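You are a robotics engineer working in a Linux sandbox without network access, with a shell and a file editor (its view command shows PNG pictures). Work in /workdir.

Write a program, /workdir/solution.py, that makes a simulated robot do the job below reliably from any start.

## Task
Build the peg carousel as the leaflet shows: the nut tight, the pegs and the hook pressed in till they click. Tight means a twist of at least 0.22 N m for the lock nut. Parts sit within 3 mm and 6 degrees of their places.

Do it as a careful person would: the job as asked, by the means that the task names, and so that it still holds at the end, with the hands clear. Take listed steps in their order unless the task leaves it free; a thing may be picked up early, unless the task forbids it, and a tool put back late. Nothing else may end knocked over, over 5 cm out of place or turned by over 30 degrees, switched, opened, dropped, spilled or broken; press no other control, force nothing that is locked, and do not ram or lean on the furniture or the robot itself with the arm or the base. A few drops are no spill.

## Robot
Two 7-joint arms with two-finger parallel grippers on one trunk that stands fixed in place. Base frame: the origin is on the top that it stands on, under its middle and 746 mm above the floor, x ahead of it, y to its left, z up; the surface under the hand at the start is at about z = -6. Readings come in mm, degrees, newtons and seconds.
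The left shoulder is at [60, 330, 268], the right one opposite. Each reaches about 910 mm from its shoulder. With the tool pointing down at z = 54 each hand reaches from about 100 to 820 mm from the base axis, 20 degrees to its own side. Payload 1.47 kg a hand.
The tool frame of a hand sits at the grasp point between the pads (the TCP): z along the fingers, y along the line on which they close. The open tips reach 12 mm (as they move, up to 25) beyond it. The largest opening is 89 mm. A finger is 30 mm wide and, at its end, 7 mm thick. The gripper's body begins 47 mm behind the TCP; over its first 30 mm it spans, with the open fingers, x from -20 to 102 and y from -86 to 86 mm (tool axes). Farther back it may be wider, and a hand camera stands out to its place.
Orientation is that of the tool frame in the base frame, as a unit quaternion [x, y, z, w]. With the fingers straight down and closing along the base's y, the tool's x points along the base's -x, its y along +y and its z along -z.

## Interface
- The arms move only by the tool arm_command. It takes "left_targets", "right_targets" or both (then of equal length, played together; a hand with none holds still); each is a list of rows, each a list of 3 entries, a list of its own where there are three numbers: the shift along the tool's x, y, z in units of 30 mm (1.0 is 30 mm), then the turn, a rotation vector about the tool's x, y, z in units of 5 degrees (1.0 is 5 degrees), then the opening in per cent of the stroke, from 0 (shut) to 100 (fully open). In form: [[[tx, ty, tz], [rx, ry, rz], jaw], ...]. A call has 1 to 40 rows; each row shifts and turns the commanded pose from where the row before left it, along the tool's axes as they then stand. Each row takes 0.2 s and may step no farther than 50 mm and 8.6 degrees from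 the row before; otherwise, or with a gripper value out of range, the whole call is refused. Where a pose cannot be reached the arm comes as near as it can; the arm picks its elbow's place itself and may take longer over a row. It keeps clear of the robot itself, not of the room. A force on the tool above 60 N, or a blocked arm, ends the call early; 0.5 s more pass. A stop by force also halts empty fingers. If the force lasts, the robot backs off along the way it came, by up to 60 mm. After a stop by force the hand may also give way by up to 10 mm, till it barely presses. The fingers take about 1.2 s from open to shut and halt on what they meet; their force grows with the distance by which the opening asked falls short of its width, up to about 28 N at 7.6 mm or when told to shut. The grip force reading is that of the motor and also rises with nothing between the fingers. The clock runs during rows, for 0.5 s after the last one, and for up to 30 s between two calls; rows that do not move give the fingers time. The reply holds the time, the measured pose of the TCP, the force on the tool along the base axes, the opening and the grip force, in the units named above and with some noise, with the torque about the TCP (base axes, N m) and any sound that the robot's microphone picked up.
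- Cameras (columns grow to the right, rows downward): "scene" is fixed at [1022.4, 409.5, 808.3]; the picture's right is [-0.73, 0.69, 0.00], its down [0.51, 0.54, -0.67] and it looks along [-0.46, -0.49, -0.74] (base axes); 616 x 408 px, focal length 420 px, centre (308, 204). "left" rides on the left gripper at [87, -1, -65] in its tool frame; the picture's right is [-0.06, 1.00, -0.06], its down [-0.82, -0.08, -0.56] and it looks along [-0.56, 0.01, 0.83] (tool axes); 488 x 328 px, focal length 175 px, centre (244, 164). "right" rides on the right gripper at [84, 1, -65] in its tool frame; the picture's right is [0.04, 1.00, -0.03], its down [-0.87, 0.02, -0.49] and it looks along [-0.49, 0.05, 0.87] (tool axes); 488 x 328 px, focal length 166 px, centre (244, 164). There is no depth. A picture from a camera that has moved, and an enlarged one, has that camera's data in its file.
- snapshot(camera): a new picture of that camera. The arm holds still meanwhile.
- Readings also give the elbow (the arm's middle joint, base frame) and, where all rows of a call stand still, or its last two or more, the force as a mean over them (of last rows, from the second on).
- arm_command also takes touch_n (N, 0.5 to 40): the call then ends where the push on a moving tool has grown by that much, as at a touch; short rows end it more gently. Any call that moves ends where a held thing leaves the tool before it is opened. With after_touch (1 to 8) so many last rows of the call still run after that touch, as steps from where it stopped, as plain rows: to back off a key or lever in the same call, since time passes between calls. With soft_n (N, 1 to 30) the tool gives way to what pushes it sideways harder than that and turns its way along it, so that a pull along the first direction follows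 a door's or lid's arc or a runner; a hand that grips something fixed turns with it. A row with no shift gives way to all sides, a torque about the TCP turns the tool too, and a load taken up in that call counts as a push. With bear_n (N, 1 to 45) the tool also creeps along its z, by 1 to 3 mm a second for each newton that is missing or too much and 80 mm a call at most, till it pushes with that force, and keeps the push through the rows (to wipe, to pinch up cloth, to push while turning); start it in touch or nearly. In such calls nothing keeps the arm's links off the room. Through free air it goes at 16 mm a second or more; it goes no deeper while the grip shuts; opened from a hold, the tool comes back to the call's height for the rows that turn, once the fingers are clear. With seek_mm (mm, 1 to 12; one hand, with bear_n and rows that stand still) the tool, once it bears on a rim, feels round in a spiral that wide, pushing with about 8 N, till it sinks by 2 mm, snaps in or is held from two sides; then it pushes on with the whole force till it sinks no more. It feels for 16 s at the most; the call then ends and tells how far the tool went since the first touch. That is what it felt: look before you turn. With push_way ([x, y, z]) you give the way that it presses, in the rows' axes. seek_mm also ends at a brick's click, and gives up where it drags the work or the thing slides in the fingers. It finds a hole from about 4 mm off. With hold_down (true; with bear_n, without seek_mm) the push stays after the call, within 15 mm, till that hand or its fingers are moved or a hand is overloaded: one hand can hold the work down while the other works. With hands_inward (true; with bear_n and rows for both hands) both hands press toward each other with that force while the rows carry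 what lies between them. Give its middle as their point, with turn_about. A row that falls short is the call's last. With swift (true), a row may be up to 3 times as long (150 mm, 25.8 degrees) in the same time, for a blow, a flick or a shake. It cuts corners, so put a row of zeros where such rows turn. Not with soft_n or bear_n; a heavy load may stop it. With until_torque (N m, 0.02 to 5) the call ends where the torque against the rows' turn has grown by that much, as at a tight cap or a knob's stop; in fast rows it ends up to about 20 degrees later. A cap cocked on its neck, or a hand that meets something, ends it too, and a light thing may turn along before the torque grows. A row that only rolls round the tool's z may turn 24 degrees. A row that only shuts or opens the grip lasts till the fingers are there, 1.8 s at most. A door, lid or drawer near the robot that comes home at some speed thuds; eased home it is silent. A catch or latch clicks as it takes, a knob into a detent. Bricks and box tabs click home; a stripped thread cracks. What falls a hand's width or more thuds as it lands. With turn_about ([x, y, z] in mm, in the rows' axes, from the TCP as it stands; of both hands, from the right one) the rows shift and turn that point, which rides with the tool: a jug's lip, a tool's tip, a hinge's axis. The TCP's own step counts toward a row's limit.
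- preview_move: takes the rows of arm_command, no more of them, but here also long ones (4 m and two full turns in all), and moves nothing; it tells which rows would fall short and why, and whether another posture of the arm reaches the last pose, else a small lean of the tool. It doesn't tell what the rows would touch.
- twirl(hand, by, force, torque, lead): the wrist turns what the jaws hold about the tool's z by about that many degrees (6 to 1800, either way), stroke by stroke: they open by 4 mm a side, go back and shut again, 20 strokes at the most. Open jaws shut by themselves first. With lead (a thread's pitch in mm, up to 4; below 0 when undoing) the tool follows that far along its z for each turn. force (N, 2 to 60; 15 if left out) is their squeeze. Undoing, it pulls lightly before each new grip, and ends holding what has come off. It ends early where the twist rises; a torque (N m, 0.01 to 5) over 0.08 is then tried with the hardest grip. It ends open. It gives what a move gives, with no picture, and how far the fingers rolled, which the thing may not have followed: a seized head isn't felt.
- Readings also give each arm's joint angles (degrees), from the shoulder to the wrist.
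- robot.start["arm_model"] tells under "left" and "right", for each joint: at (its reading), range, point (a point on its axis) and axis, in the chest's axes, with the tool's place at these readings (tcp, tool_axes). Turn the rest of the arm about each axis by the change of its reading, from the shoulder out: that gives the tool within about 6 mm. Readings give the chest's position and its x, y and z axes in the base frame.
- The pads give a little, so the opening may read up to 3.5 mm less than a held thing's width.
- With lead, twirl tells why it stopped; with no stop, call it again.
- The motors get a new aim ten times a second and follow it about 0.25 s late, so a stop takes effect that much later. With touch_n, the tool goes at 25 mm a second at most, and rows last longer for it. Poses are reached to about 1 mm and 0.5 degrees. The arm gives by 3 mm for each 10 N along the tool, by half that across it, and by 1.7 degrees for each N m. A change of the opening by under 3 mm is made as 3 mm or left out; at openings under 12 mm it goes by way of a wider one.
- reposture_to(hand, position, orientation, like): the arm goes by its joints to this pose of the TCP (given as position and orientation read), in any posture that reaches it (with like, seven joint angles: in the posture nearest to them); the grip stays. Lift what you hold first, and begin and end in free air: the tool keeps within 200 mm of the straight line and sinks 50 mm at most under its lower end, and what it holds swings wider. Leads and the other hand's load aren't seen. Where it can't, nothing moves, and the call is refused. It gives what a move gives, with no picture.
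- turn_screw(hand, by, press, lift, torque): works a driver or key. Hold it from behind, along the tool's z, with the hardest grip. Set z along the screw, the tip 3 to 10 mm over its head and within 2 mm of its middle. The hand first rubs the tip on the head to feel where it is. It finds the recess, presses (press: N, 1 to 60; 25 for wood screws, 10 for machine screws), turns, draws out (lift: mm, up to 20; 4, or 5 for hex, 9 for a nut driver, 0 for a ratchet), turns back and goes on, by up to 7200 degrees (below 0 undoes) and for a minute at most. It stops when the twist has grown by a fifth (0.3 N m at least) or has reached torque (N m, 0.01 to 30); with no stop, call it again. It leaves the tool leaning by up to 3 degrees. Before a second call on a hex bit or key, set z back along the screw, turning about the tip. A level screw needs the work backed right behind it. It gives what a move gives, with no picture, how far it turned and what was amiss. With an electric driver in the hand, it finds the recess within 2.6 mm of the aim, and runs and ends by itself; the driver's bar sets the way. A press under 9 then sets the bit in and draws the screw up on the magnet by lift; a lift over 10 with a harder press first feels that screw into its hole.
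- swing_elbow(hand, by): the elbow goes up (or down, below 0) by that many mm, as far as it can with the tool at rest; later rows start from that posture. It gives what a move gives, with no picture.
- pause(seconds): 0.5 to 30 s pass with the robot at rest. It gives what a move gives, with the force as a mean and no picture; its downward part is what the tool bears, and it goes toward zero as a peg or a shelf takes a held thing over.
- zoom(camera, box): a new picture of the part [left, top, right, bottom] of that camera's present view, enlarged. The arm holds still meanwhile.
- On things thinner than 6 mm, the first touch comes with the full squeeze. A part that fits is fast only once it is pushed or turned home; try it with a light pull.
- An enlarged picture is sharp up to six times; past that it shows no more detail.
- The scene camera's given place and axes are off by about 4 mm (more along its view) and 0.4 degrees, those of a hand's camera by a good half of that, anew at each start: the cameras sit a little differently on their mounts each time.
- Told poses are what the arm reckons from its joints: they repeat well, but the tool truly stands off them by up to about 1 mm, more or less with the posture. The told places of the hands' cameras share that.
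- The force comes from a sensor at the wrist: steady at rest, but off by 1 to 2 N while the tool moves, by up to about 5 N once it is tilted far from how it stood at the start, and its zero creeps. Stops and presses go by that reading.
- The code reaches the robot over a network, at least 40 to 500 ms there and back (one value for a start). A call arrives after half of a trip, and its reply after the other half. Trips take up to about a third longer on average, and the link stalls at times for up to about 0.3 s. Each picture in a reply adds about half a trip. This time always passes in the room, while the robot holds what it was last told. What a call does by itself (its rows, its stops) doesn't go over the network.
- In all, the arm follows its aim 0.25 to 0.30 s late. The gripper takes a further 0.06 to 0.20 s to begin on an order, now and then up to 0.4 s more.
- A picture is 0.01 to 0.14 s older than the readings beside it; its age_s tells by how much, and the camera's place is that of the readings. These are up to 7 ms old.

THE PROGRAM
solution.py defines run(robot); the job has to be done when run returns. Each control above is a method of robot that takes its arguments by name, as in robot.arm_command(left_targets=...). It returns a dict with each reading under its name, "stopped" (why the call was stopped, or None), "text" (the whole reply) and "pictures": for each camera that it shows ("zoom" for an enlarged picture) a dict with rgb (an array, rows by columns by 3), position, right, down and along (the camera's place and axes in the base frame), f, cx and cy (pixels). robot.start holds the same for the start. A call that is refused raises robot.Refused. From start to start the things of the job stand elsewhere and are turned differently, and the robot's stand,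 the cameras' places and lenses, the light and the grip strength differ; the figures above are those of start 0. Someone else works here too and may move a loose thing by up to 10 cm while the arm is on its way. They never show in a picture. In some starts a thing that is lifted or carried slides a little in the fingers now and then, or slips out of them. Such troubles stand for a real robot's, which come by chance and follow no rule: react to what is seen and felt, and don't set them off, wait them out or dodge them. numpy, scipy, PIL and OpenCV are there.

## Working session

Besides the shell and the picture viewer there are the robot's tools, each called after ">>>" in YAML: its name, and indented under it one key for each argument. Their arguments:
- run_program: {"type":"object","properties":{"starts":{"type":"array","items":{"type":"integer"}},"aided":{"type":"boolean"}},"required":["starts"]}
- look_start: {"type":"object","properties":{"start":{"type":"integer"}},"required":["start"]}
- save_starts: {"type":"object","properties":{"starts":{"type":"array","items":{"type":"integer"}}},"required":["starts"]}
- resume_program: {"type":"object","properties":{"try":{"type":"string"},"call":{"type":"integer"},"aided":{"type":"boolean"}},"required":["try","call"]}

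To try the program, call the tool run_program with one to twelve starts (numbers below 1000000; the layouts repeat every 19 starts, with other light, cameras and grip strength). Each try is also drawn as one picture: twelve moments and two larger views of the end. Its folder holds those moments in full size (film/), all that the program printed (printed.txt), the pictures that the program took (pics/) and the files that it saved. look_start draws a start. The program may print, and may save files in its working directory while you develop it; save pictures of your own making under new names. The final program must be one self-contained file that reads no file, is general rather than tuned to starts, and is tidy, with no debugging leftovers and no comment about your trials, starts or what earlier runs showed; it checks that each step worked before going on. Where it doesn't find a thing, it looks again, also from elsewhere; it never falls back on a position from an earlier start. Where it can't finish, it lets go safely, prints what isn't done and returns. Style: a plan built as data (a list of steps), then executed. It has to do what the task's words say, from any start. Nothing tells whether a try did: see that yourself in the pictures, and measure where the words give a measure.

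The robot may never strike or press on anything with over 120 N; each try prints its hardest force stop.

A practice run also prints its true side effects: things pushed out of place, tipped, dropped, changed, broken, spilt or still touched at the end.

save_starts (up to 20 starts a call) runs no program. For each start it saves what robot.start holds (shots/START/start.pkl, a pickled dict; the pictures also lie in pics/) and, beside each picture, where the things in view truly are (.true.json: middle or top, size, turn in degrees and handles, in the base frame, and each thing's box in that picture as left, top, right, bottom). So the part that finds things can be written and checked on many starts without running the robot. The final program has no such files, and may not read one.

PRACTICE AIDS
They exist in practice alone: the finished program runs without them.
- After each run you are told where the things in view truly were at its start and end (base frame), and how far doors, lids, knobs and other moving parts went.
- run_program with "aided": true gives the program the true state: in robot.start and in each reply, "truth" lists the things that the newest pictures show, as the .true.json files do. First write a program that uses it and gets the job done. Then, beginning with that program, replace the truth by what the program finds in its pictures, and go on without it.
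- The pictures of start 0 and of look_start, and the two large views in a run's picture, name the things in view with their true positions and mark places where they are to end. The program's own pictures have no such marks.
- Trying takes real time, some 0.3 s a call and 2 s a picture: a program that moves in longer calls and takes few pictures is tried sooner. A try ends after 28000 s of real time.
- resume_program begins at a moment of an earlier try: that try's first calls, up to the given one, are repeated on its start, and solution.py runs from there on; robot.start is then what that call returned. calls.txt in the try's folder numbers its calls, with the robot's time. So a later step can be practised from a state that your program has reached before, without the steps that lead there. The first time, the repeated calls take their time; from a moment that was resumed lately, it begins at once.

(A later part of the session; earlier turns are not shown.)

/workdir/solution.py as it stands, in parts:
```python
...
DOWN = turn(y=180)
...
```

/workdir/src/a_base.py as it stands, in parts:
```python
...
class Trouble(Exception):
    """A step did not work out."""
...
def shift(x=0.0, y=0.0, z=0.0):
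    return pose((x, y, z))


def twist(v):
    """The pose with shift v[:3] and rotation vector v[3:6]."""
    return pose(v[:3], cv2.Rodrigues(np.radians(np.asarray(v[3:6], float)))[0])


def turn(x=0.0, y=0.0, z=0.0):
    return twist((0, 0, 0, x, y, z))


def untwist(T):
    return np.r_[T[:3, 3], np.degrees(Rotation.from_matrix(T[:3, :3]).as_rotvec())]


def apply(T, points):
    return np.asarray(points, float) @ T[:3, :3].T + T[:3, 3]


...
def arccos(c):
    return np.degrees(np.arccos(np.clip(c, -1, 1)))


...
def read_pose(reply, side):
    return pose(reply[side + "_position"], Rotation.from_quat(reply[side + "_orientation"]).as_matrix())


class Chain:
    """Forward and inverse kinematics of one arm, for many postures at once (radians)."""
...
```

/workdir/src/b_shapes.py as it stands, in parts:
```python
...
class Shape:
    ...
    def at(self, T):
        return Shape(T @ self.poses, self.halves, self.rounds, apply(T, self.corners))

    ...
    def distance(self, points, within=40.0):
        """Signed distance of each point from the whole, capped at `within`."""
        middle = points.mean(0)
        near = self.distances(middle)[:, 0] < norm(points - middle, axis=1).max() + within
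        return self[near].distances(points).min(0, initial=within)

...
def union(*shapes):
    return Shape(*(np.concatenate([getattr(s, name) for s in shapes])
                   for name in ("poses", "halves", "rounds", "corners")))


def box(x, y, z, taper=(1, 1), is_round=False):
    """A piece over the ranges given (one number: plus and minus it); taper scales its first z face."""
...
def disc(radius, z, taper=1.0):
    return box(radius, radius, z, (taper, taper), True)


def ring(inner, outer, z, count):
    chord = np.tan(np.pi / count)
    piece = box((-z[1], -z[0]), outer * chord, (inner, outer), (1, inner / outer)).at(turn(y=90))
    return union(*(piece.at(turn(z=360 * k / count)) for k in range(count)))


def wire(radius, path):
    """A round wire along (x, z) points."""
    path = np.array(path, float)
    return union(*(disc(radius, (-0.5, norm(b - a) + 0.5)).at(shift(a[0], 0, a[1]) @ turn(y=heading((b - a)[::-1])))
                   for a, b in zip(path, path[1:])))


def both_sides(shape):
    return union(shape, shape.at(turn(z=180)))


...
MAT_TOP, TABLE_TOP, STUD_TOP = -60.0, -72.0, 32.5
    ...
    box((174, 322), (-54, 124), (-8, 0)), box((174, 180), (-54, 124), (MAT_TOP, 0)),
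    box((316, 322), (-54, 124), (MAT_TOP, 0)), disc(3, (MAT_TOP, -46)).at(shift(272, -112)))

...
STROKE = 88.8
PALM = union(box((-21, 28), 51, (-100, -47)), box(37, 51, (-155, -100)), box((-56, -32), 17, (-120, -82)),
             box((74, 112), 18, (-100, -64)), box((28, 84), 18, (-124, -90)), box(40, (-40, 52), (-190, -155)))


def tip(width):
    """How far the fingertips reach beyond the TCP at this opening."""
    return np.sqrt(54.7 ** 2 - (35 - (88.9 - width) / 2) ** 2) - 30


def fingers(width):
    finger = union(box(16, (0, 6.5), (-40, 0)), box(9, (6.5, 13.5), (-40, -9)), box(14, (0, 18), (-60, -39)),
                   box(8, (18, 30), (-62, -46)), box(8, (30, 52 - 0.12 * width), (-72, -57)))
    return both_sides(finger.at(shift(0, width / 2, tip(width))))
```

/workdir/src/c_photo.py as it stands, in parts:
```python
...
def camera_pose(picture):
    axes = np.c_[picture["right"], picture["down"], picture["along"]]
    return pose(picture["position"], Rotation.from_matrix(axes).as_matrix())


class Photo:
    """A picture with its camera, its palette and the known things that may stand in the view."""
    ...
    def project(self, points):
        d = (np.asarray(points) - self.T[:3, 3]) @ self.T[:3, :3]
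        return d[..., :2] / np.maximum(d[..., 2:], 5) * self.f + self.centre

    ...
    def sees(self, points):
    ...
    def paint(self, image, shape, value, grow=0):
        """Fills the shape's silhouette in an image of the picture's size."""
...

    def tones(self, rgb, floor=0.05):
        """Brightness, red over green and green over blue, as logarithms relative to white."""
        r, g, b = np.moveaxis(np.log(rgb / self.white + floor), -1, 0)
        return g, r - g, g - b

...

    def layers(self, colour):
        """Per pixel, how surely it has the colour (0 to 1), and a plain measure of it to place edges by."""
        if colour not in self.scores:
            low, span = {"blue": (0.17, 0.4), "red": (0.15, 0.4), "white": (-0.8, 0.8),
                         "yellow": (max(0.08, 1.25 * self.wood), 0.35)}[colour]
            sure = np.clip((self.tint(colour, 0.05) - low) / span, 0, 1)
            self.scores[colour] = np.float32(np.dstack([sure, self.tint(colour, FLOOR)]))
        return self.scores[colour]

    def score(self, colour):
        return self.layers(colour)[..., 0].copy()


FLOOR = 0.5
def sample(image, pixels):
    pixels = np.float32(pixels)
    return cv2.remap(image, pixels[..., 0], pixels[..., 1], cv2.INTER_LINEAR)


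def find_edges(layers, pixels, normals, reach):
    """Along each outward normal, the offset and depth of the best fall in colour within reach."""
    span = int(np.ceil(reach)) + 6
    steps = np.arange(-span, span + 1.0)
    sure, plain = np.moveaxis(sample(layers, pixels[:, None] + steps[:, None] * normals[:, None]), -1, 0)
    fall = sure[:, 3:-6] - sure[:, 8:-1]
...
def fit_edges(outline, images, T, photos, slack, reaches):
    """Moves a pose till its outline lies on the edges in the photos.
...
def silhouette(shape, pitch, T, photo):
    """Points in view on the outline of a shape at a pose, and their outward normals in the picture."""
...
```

View /workdir/tmp/a.png

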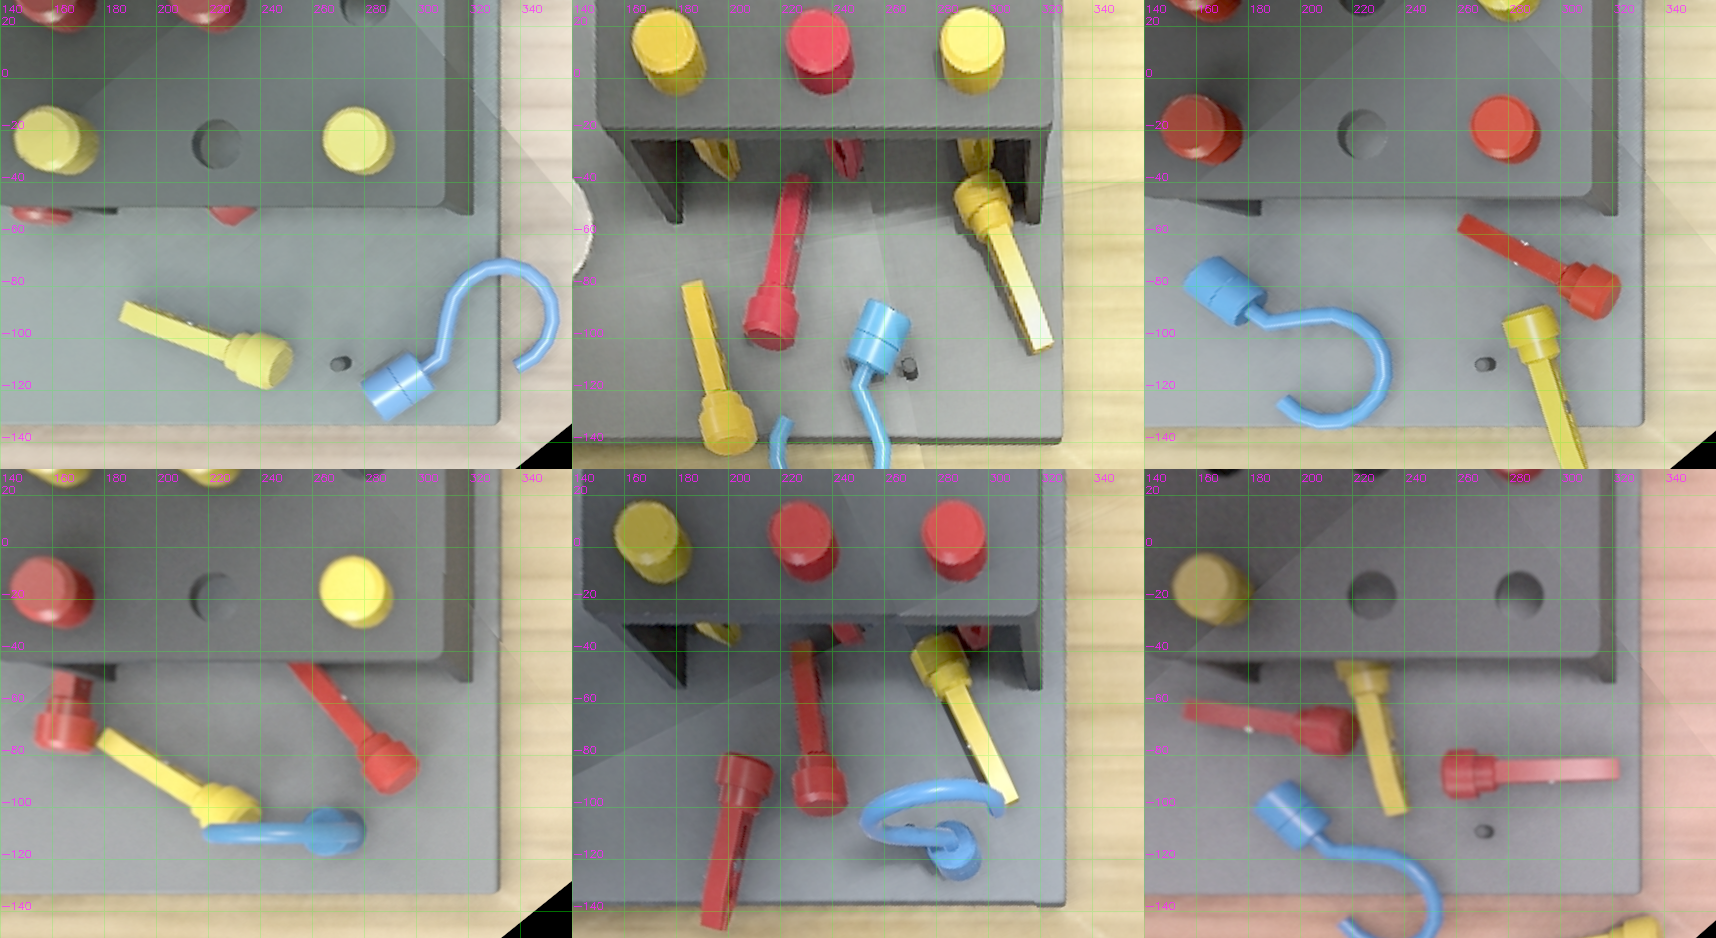

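```bash
cd /workdir
python3 - <<'EOF'
s=open('src/c_photo.py').read()
a=s.index('    def tones'); b=s.index('def sample')
s=s[:a]+'''    def layers(self, colour):
        """Per pixel, how surely it has the colour (0 to 1), and a plain measure of it to place edges by."""
        if colour not in self.scores:
            low, span = {"blue": (0.17, 0.4), "red": (0.15, 0.4), "white": (-1.0, 1.0),
                         "yellow": (max(0.08, 1.25 * self.wood), 0.35)}[colour]
            rgb = cv2.GaussianBlur(self.rgb / self.white, (0, 0), 0.7)
            sure = np.clip((tint(np.log(rgb + 0.05), colour) - low) / span, 0, 1)
            self.scores[colour] = np.float32(np.dstack([sure, tint(rgb, colour)]))
        return self.scores[colour]

    def score(self, colour):
        return self.layers(colour)[..., 0].copy()


def tint(rgb, colour):
    r, g, b = np.moveaxis(rgb, -1, 0)
    if colour == "blue":
        return b - r
    if colour == "red":
        return r - g - 0.8 * np.maximum(g - b, 0)
    return g - b - np.abs(r - g) if colour == "yellow" else g - 1.5 * np.abs(r - b)


'''+s[b:]
open('src/c_photo.py','w').write(s)

s=open('src/b_shapes.py').read()
s=s.replace("box(40, (-40, 52), (-190, -155)))","box(40, (-40, 52), (-190, -155)),\n             disc(50, (-300, -190)))")
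s=s.replace("disc(3, (MAT_TOP, -46))","disc(3, (MAT_TOP, -48))")
s+='''

@lru_cache(None)
def hand_points(width):
    """Points on the fingers and on the rest of the gripper."""
    ends = both_sides(box(16, (0, 6.5), (-4, 0)).at(shift(0, width / 2, tip(width))))
    return np.r_[fingers(width).skin(9), ends.skin(4)], PALM_POINTS


@lru_cache(None)
def hand_outposts(width):
    """A few of the gripper's points, for a quick first test."""
    finger = [(x, y, 0) for x in (-16, -5, 5, 16) for y in (0, 6.5)] + [(0, 45, -60)]
    finger += [(side * x, y, z) for side in (-1, 1) for x, y, z in ((9, 13.5, -9), (16, 3, -40), (14, 18, -42),
                                                                    (14, 9, -54), (14, 9, -60))]
    finger = np.array(finger) + (0, width / 2, tip(width))
    return np.r_[finger, finger * (1, -1, 1), [(-21, 0, -47), (28, 0, -47), (-56, 0, -82), (112, 0, -64)]]
'''
s=s.replace("\n\n\ndef tip(width)","\nPALM_POINTS = np.r_[PALM[:5].skin(18), PALM[5:].skin(40)]\n\n\ndef tip(width)")
open('src/b_shapes.py','w').write(s)
EOF
cat > src/d_parts.py <<'EOF'


# ---------------------------------------------------------------- the parts

EYES = (47.2, 93.0)
SEAT_LEAN = 31

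# A pair of faces to pinch: the frame's y is the closing line. A round one has the part's z as its axis.
Pinch = namedtuple("Pinch", "frame width is_round cost seats")
Grips = namedtuple("Grips", "tools pinches costs groups seats")


@dataclass(eq=False)
class Kind:
    """What is known of a kind of part, in its own frame (z up when it is built in)."""

    name: str
    colour: str
    count: int
    shape: Shape
    bulk: Shape      # a simpler shape that holds it
    anchor: tuple    # a point well inside it
    stances: list    # the ways it may lie, apart from its heading
    homes: list      # its places in a rack
    pinches: list
    spins: range     # the turns about its z that give the same assembly
    entry: float     # how far above its seat it first meets the carousel

    def __post_init__(self):
        self.skin = self.shape.skin(5)
        self.middle = (self.skin.min(0) + self.skin.max(0)) / 2
        self.is_round = len(self.spins) > 6


@dataclass(eq=False)
class Part:
    kind: Kind
    T: np.ndarray
    pinch: Pinch = None
    clicked: bool = False

    @property
    def bulk(self):
        return self.kind.bulk.at(self.T)

    @property
    def skin(self):
        return apply(self.T, self.kind.skin)

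    @property
    def middle(self):
        return apply(self.T, self.kind.middle)


ARM = Kind(
    "arm", "blue", 6,
    shape=union(box((-6, 37), 6, (0, 8)), box((57, 83), 6, (0, 8)), box(5, 5, (-15, 0)),
                *(ring(7.5, 12.4, (0, 8), 12).at(shift(x)) for x in EYES)),
    bulk=union(box((-6, 93), 6, (0, 8)), box(5, 5, (-15, 0)), *(disc(12.6, (0, 8)).at(shift(x)) for x in EYES)),
    anchor=(66, 0, 4),
    stances=[turn(y=pitch) @ turn(x=roll) for roll in (0, 90, 180, 270) for pitch in (-14, 0, 14)],
    homes=[shift(-296.3, y, -41.7) for y in (-105, -63, -21, 21, 63, 105)],
    pinches=[Pinch(shift(16, 0, 4) @ DOWN, 12, False, 0, True),
             Pinch(shift(EYES[1], 0, 4) @ DOWN, 25, True, 0.5, False),
             Pinch(shift(EYES[0], 0, 4) @ DOWN, 25, True, 3, False),
             Pinch(shift(88, 0, 4) @ turn(x=90), 8, False, 0, False)],
    spins=range(1), entry=15)
NUT = Kind(
    "lock nut", "white", 1,
    shape=union(disc(26.5, (0, 3.5)), disc(17.7, (0, 13))), bulk=union(disc(26.5, (0, 3.5)), disc(18, (0, 13))),
    anchor=(0, 0, 5), stances=[turn(), turn(x=180), turn(x=138)], homes=[],
    pinches=[Pinch(shift(z=8.5) @ DOWN, 36, True, 0, True), Pinch(shift(z=2) @ DOWN, 53, True, 3, False)],
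    spins=range(0, 360, 15), entry=16.5)
YELLOW, RED = (Kind(
    colour + " peg", colour, 6,
    shape=union(disc(10, (0, 10)), disc(10, (12, 10), 0.8), disc(7.4, (-8, 0)), box(6, 4, (-42, -8)),
                box(6, 4, (-54, -42), (0.5, 1))),
    bulk=union(disc(10, (0, 12)), disc(7.4, (-8, 0)), disc(6.3, (-54, -8))),
    anchor=(0, 0, -12), stances=[turn(y=lean) @ turn(z=roll) for lean in (76, 94) for roll in (10, 80)],
    homes=[shift(x, y) for y in (-34, 104, 12, 58) for x in (200, 248, 296)],
    pinches=[Pinch(shift(z=5) @ DOWN, 20, True, 0, True), Pinch(shift(z=-30) @ DOWN, 8, True, 0, False),
             Pinch(shift(z=-21) @ turn(x=90), 66, False, 2, False)],
    spins=range(0, 360, 15), entry=54) for colour in ("yellow", "red"))
HOOK_SHAPE = union(disc(9, (0, 22.5)), wire(3, [(0, 22), (0, 29)] + [(20.5 * np.cos(a), 57 + 20.5 * np.sin(a))
                                                                    for a in np.radians(np.linspace(212, -12, 11))]))
HOOK = Kind(
    "hook", "blue", 1, shape=HOOK_SHAPE, bulk=HOOK_SHAPE, anchor=(0, 0, 12),
    stances=[turn()] + [turn(x=lean) @ turn(z=face) for lean in (84, 98) for face in (0, 180)], homes=[],
    pinches=[Pinch(shift(z=58) @ DOWN, 6, False, 0, True), Pinch(shift(z=11) @ turn(z=90) @ DOWN, 18, True, 0, False)],
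    spins=range(0, 360, 60), entry=11.5)
KINDS = (ARM, NUT, YELLOW, RED, HOOK)


@lru_cache(None)
def grips(kind):
    """The tool poses, in the part's frame, at which the pads lie well on a pinch and touch nothing else of it."""
    out, skin = [], kind.shape.skin(2)
    places = np.array(list(product(range(-20, 21, 4), (-14, -8, -4, -1.5, 0, 1.3, 2.6, 4, 6, 8, 11, 14))))
    for index, pinch in enumerate(kind.pinches):
        plane = np.array([(x, pinch.width / 2 - 0.5, z) for x, z in product(np.arange(-40, 40, 1.0), repeat=2)])
        faces = plane[kind.shape.distance(apply(pinch.frame, plane)) < 0]
        whole = apply(inv(pinch.frame), skin)
        options = []
        for pitch in range(0, 360, 15):
            (face_x, _, face_z), (x, y, z) = (apply(turn(y=-pitch), points).T for points in (faces, whole))
            for side, depth in places:
                wide = np.abs(y) > pinch.width / 2 + 0.8
                if (wide & (np.abs(x - side) < 18) & (z < depth + 1.5)).any() or z.min() < depth - 62:
                    continue
                on = (np.abs(face_x - side) < 14.5) & (face_z < depth - 0.5) & (face_z > depth - 39)
                if on.sum() > 12:
                    off = abs(face_x[on].mean() - side) + 0.4 * (depth - face_z[on].mean())
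                    options.append((pitch, side, depth, on.sum(), off))
        most = max(option[3] for option in options)
        for (pitch, side, depth, area, off), flip in product(options, (0, 180)):
            if area > 0.25 * most:
                tool = pinch.frame @ turn(y=pitch) @ shift(side, 0, depth - tip(pinch.width)) @ turn(z=flip)
                lowest = apply(tool, hand_outposts(pinch.width))[:, 2].min()
                seats = pinch.seats and arccos(-tool[2, 2]) < SEAT_LEAN and lowest > 1.2 and area > 0.4 * most
                out.append((tool, index, 4 * (1 - area / most) + 0.05 * off, 1000 * index + pitch + flip / 180, seats))
    return Grips(*(np.array(column) for column in zip(*out)))


def squared(held, pinch):
    """A part's pose in the tool's frame, set as the shut pads make it lie."""
    frame = held @ pinch.frame
    line = frame[:3, 1] * np.sign(frame[1, 1])
    if pinch.is_round:
        line = np.array([0, 1, 0]) - held[1, 2] * held[:3, 2]
    spin = Rotation.align_vectors([(0, 1, 0)], [line])[0].as_matrix()
    return pose(frame[:3, 3] * (1, 0, 1), spin @ frame[:3, :3]) @ inv(pinch.frame)
EOF
cat > src/e_find.py <<'EOF'


# ---------------------------------------------------------------- finding things

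LEAFLET_LEAN = turn(x=-28)
LEAFLET = union(box(214, (-4, 12), (0, 300)).at(LEAFLET_LEAN), box(200, (60, 150), (0, 100)))


def locate(part, photos, slack=(8, 8, 8, 20, 20, 20), reaches=(7, 5, 4, 3, 2, 1.5), pivot=None, shape=None):
    """A part's pose refined in the photos, and how well each point of its outline was met.

    slack holds along and about the axes of pivot, or else of the part at its middle.
    """
    kind = part.kind
    pivot = part.T @ pose(kind.middle) if pivot is None else pivot
    inner = inv(pivot) @ part.T
    drawn = (shape or kind.shape).at(inner)

    def outline(T, photo):
        points, normals = silhouette(drawn, 1.7, T, photo)
        if kind is NUT:
            face = 13 * (apply(inv(T @ inner), photo.T[:3, 3])[2] > 0)
            rim, outward = silhouette(disc(4.3, (face, face + 0.01)), 0.7, T @ inner, photo)
            return np.r_[points, rim], np.r_[normals, -outward]
        return points, normals

    T, met = fit_edges(outline, [photo.layers(kind.colour) for photo in photos], pivot, photos, slack, reaches)
    return T @ inner, met


def shown(photos, colour, points):
    """How much of the colour the photos show at those of the points that they see."""
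    values = np.concatenate([sample(photo.score(colour), [photo.project(points)])[0, photo.sees(points)]
                             for photo in photos])
    return values.mean() if len(values) else 0.0


def find_leaflet(board, photos):
    """The leaflet's stand: a white sheet that rises from the table behind the board."""
    across = np.linspace(-200, 200, 12)
    inside = [(x, 0, 10) for x in across] + [(x, 0, z) for x in (-200, 200) for z in (30, 60, 90, 120)]
    outside = [(x, -10, -6) for x in across] + [(x, 0, z) for x in (-225, 225) for z in (10, 20, 30, 40)]
    places = np.array([board @ shift(x, y, TABLE_TOP) for x in range(-160, 161, 8) for y in range(136, 250, 4)])
    places = np.concatenate([places @ turn(z=yaw) for yaw in range(-16, 17, 2)])
    score = 0
    for probes, sign in ((inside, 1), (outside, -1)):
        points = apply(LEAFLET_LEAN, probes) @ places[:, :3, :3].transpose(0, 2, 1) + places[:, None, :3, 3]
        score += sign * sum(sample(photo.score("white"), photo.project(points)).mean(1) for photo in photos)
    outline = partial(silhouette, box(210, (0, 3), (0, 297)).at(LEAFLET_LEAN), 8)
    return LEAFLET.at(fit_edges(outline, [photo.layers("white") for photo in photos], places[score.argmax()], photos,
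                                (5, 5, 0.01, 0.01, 0.01, 2), (9, 9, 6, 3))[0])


def find_cloth(board, photos):
    """Boxes round wide yellow things on the table."""
    grid = np.stack(np.broadcast_arrays(np.arange(-620, 520, 6)[:, None], np.arange(-190, 320, 6), -45), -1)
    votes = np.sort([sample(photo.score("yellow"), photo.project(apply(board, grid))) for photo in photos], 0)[-2]
    count, labels = cv2.connectedComponents(cv2.morphologyEx(np.uint8(votes > 0.7), cv2.MORPH_OPEN, np.ones((7, 7))))
    spans = [np.c_[grid[labels == k].min(0), grid[labels == k].max(0)] for k in range(1, count)]
    return [box(x, y, (TABLE_TOP, -25)).at(board) for x, y, _ in spans]


def find_racked(board, photos, known):
    """The parts that sit in their racks and are not yet known."""
    found = []
    for kind in KINDS:
        for home in kind.homes:
            part = Part(kind, board @ home)
            if any(norm(other.middle - part.middle) < 10 for other in known + found):
                continue
            if shown(photos, kind.colour, part.skin[kind.skin[:, 2] > 4]) > 0.35:
                top = None if kind is ARM else kind.shape[:2]
                part.T, met = locate(part, photos, (1, 1, 0.1, 0.01, 0.01, 1), (3, 2, 1.5), part.T, top)
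                if met.mean() > 0.7 and len(met) > 40 and norm(untwist(inv(board @ home) @ part.T)) < 3.5:
                    found.append(part)
    return found


@lru_cache(None)
def templates(kind, pitch):
    """For each stance and heading: the turn, and voxel offsets from the anchor inside and beside the part."""
    cloud = np.random.default_rng(0).uniform(kind.skin.min(0) - 14, kind.skin.max(0) + 14, (8000, 3))
    inside = cloud[kind.shape.distance(cloud) < -1.2][:40]
    out = []
    for stance in kind.stances:
        around, skin = apply(stance, cloud[:1500]), apply(stance, kind.skin)
        gap = norm(around[:, None, :2] - skin[::3, :2], axis=2).min(1)
        beside = cloud[np.argsort(np.abs(gap - 10) + 0.2 * np.abs(around[:, 2] - skin[:, 2].mean()))[:20]]
        for yaw in range(0, 360, 60 if kind is NUT else 10):
            T = turn(z=yaw) @ stance
            out.append((T, np.round(apply(T, np.r_[inside, beside] - kind.anchor) / pitch).astype(int)))
    return tuple(np.array(column) for column in zip(*out))


def search(kind, board, span, photos, known, solids):
    """Finds parts of a kind between two x of the board, until none is missing or nothing more fits.

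    The photos vote for voxels by colour; the part's templates that match the votes best are fitted.
    """
    pitch, pad = 3.0, 32
    low = np.array([span[0], -215, TABLE_TOP + 2])
    counts = ((np.array([span[1], 260, 30]) - low) / pitch).astype(int)
    voxels = np.float32(apply(board, np.indices(counts).reshape(3, -1).T * pitch + low))
    pixels = [np.float32(photo.project(voxels)).reshape(counts[0], -1, 2) for photo in photos]
    images = [cv2.GaussianBlur(photo.score(kind.colour), (0, 0), 1.5) for photo in photos]
    explained = [part.bulk for part in known if part.kind.colour == kind.colour]
    if kind is NUT:
        explained += [disc(37, (-10, 0)).at(board), solids[solids.corners[..., 2].max(1) > board[2, 3] + 25]]
    found, failures, untried = [], 0, np.ones(len(voxels), bool)
    turns, offsets = templates(kind, pitch)
    weights = np.float32(np.r_[np.full(40, 1 / 40), np.full(20, -1 / 20)])
    while failures < 4 and sum(part.kind is kind for part in known + found) < kind.count:
        for (photo, image), shape in product(zip(photos, images), explained):
            photo.paint(image, shape, 0, 3)
        votes = (sum(sample(image, where) for image, where in zip(images, pixels)) / len(photos)).reshape(counts)
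        relief = (votes - cv2.blur(votes, (31, 31))).ravel()
        seeds = np.flatnonzero((relief > 0.1) & untried)[::2]
        seeds = seeds[np.argsort(-relief[seeds])[:4000]]
        seeds = seeds[solids.distance(voxels[seeds]) > 1][:1200] if len(seeds) else seeds
        if len(seeds) == 0:
            break
        padded = np.pad(votes, pad)
        strides = np.array(padded.strides) // padded.itemsize
        flat = (np.array(np.unravel_index(seeds, counts)).T + pad) @ strides
        scores = np.array([padded.ravel()[flat[:, None] + offset @ strides] @ weights for offset in offsets])
        spot = voxels[seeds[scores.max(0).argmax()]]
        scores *= norm(voxels[seeds] - spot, axis=1) < 50
        best = scores.max(1)
        of_each_stance = [row[best[row].argmax()] for row in np.arange(len(best)).reshape(len(kind.stances), -1)]
        fits = []
        for k in {*np.argsort(-best)[:4], *of_each_stance}:
            if best[k] > max(0.7 * best.max(), 0.1):
                T = pose(voxels[seeds[scores[k].argmax()]], board[:3, :3]) @ turns[k] @ inv(pose(kind.anchor))
                fits.append(locate(Part(kind, T), photos))
                if kind in (YELLOW, RED):
                    fits.append(locate(Part(kind, T @ shift(z=-42) @ turn(y=180)), photos))
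        fits = [fit for fit in fits if solids.distance(apply(fit[0], kind.skin)).min() > -4]
        T, met = max(fits, key=lambda fit: (fit[1] - 0.6).sum(), default=(None, np.zeros(1)))
        note(2, 'try', kind.name, best.max(), apply(inv(board), spot), len(fits), met.mean(), len(met))
        if met.mean() > 0.65 and len(met) > 60:
            found.append(Part(kind, locate(Part(kind, T), photos, reaches=(4, 3, 2, 1.5, 1))[0]))
            explained = [found[-1].bulk]
        else:
            failures += 1
            untried &= norm(voxels - spot, axis=1) > 25
    return found
EOF
cat > src/f_hand.py <<'EOF'


# ---------------------------------------------------------------- one hand

class Link:
    """The robot, its latest readings and the number of clicks heard so far."""

    def __init__(self, robot):
        self.robot, self.readings, self.clicks = robot, robot.start, 0

    def call(self, name, **arguments):
        try:
            reply = getattr(self.robot, name)(**arguments)
        except self.robot.Refused as reason:
            raise Trouble(f"{name} was refused: {reason}") from None
        if "left_position" in reply:
            self.readings = reply
        self.clicks += any(sound in str(reply.get("heard")) for sound in ("snap", "click"))
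        return reply


class Hand:
    """One arm with its gripper and camera. load is the part held, with its pose in the tool's frame."""

    def __init__(self, link, side):
        self.link, self.side, self.sign = link, side, 1 if side == "left" else -1
        self.chain = Chain(link.readings, side)
        self.first = link.readings["pictures"][side]
        self.mount = inv(self.chain.tool) @ camera_pose(self.first)
        self.arm_error, self.camera_error = np.eye(4), np.eye(4)
        self.white, self.wood = np.full(3, 230.0), None
        self.jaw, self.load = 100.0, None

    def reading(self, name):
        return np.array(self.link.readings[f"{self.side}_{name}"], float)

    @property
    def pose(self):
        return self.arm_error @ read_pose(self.link.readings, self.side)

    @property
    def width(self):
        return int(round(float(self.reading("gripper_width"))))

    @property
    def joints(self):
        return np.radians(self.reading("joint angles"))

    @property
    def shape(self):
        return union(PALM, fingers(self.width)).at(self.pose)

    def checked(self, reply, may_stop=False):
        """Whether the call was stopped; a lost part or a stop that was not asked for is a trouble."""
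        if self.load and self.width < 3:
            lost, self.load = self.load, None
            raise Trouble(f"the {lost.kind.name} slipped out of the fingers")
        if reply["stopped"] and not may_stop:
            raise Trouble(f"the {self.side} arm was stopped: {reply['stopped']}")
        return bool(reply["stopped"])

    def play(self, steps, **options):
        """Runs steps (shift and turn in the tool's axes)."""
        rows = [[(step[:3] / 30).tolist(), (step[3:] / 5).tolist(), self.jaw] for step in np.array(steps, float)]
        return self.checked(self.link.call("arm_command", **{self.side + "_targets": rows}, **options), bool(options))

    def move(self, goal, **options):
        """Goes straight to a pose; tells whether a touch ended the move."""
        way = untwist(inv(self.pose) @ goal)
        count = int(max(norm(way[:3]) / 40, norm(way[3:]) / 8)) + 1
        return self.play([np.r_[way[:3] @ twist(way * k / count)[:3, :3], way[3:]] / count for k in range(count)],
                         **options)

    def settle(self, goal, within, **options):
        """Goes to a pose and corrects what the arm lags behind."""
        for _ in range(4):
            way = untwist(inv(self.pose) @ goal)
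            if max(norm(way[:3]), norm(way[3:])) < within:
                break
            if self.move(goal, **options):
                return True
        return False

    def jump(self, goal, joints):
        goal = inv(self.arm_error) @ goal
        self.checked(self.link.call("reposture_to", hand=self.side, position=goal[:3, 3].tolist(),
                                    orientation=Rotation.from_matrix(goal[:3, :3]).as_quat().tolist(),
                                    like=np.degrees(joints).tolist()))

    def open(self, width):
        self.load = None
        if abs(self.jaw * STROKE / 100 - width) > 1:
            self.jaw = float(min(100, 100 * width / STROKE))
            self.play([np.zeros(6)])

    def grasp(self, part, pinch):
        """Shuts the fingers on a part, and checks by their opening that they hold it as meant."""
        self.open(0)
        if not -3.5 <= self.width - pinch.width <= (7 if pinch.is_round and pinch.width < 10 else 2.5):
            found = self.width
            self.open(max(found, pinch.width) + 10)
            raise Trouble(f"the fingers shut to {found} mm on the {part.kind.name}, not {pinch.width} mm")
        self.load = Part(part.kind, squared(inv(self.pose) @ part.T, pinch), pinch)

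    def strain(self, Q):
        """A cost of postures: for stretched or folded joints, and for the way from the present one."""
        elbow, wrist, roll = np.degrees(Q[:, [3, 5, 6]]).T
        awkward = np.maximum(45 - elbow, 0) / 15 + np.maximum(25 - np.abs(wrist), 0) / 10
        return awkward + np.maximum(np.abs(roll) - 135, 0) / 25 + 0.25 * np.abs(Q - self.joints).max(1)

    def photograph(self, points, screens=None, tiles=1):
        """An enlarged picture that holds the points, put together from tiles by tiles pictures."""
        centre = np.array([self.first["cx"], self.first["cy"]])
        view = Photo(self.first["rgb"], self.first["f"], centre, self.pose @ self.mount @ self.camera_error)
        pixels = np.clip(view.project(points), 0, view.size)
        zoom = min(6.0, tiles * (view.size / (np.ptp(pixels, axis=0) + 1e-6)).min())
        tile = view.size / max(zoom, tiles + 0.02)
        corner = np.clip((pixels.min(0) + pixels.max(0) - tiles * tile) / 2, 0, view.size - tiles * tile - 1e-6)
        f, centre = view.f * view.size[0] / tile[0], (centre - corner) * view.size / tile
        pieces = []
        for row, column in product(range(tiles), repeat=2):
            low = corner + tile * (column, row)
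            picture = self.link.call("zoom", camera=self.side, box=np.r_[low, low + tile].tolist())["pictures"]["zoom"]
            k = f / picture["f"]
            offset = centre - 0.5 - view.size * (column, row) - k * (np.array([picture["cx"], picture["cy"]]) - 0.5)
            pieces.append(cv2.warpAffine(picture["rgb"], np.c_[k * np.eye(2), offset], view.size.tolist(),
                                         borderMode=cv2.BORDER_REPLICATE))
        rgb = np.vstack([np.hstack(pieces[k:k + tiles]) for k in range(0, len(pieces), tiles)])
        return Photo(rgb, f, centre, self.arm_error @ camera_pose(picture) @ self.camera_error,
                     self.white, self.wood or 0.0, screens)
EOF
```

```text
(no output)
```

```bash
cd /workdir && ls -la . src dev && wc -l src/*.py
```

```text
.:
total 48
drwxr-xr-x  9 agent agent 4096 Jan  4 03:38 .
drwxr-xr-x 22 root  root  4096 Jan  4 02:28 ..
drwxr-xr-x  2 agent agent 4096 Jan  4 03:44 dev
drwxr-xr-x  2 agent agent 4096 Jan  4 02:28 pics
drwxr-xr-x 25 agent agent 4096 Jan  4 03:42 runs
drwxr-xr-x 41 agent agent 4096 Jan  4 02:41 shots
-rw-r--r--  1 agent agent 7938 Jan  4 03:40 solution.py
drwxr-xr-x  2 agent agent 4096 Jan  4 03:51 src
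drwxr-xr-x  3 agent agent 4096 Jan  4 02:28 start0
drwxr-xr-x  2 agent agent 4096 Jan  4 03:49 tmp

dev:
total 56
drwxr-xr-x 2 agent agent 4096 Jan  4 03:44 .
drwxr-xr-x 9 agent agent 4096 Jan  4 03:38 ..
-rw-r--r-- 1 agent agent 6303 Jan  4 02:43 base0.py
-rw-r--r-- 1 agent agent 9931 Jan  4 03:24 base1.py
-rw-r--r-- 1 agent agent 4135 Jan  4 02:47 cal0.py
-rw-r--r-- 1 agent agent 4304 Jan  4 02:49 cal1.py
-rw-r--r-- 1 agent agent 3550 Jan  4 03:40 collect.py
-rw-r--r-- 1 agent agent 3491 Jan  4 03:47 lib.py
-rw-r--r-- 1 agent agent 1369 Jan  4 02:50 meas.py

src:
total 60
drwxr-xr-x 2 agent agent 4096 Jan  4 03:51 .
drwxr-xr-x 9 agent agent 4096 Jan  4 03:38 ..
-rw-r--r-- 1 agent agent 4397 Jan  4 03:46 a_base.py
-rw-r--r-- 1 agent agent 6444 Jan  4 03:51 b_shapes.py
-rw-r--r-- 1 agent agent 8774 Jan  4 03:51 c_photo.py
-rw-r--r-- 1 agent agent 6319 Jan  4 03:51 d_parts.py
-rw-r--r-- 1 agent agent 8156 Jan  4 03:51 e_find.py
-rw-r--r-- 1 agent agent 6349 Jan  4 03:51 f_hand.py
  117 src/a_base.py
  140 src/b_shapes.py
  171 src/c_photo.py
  131 src/d_parts.py
  146 src/e_find.py
  130 src/f_hand.py
  835 total
```

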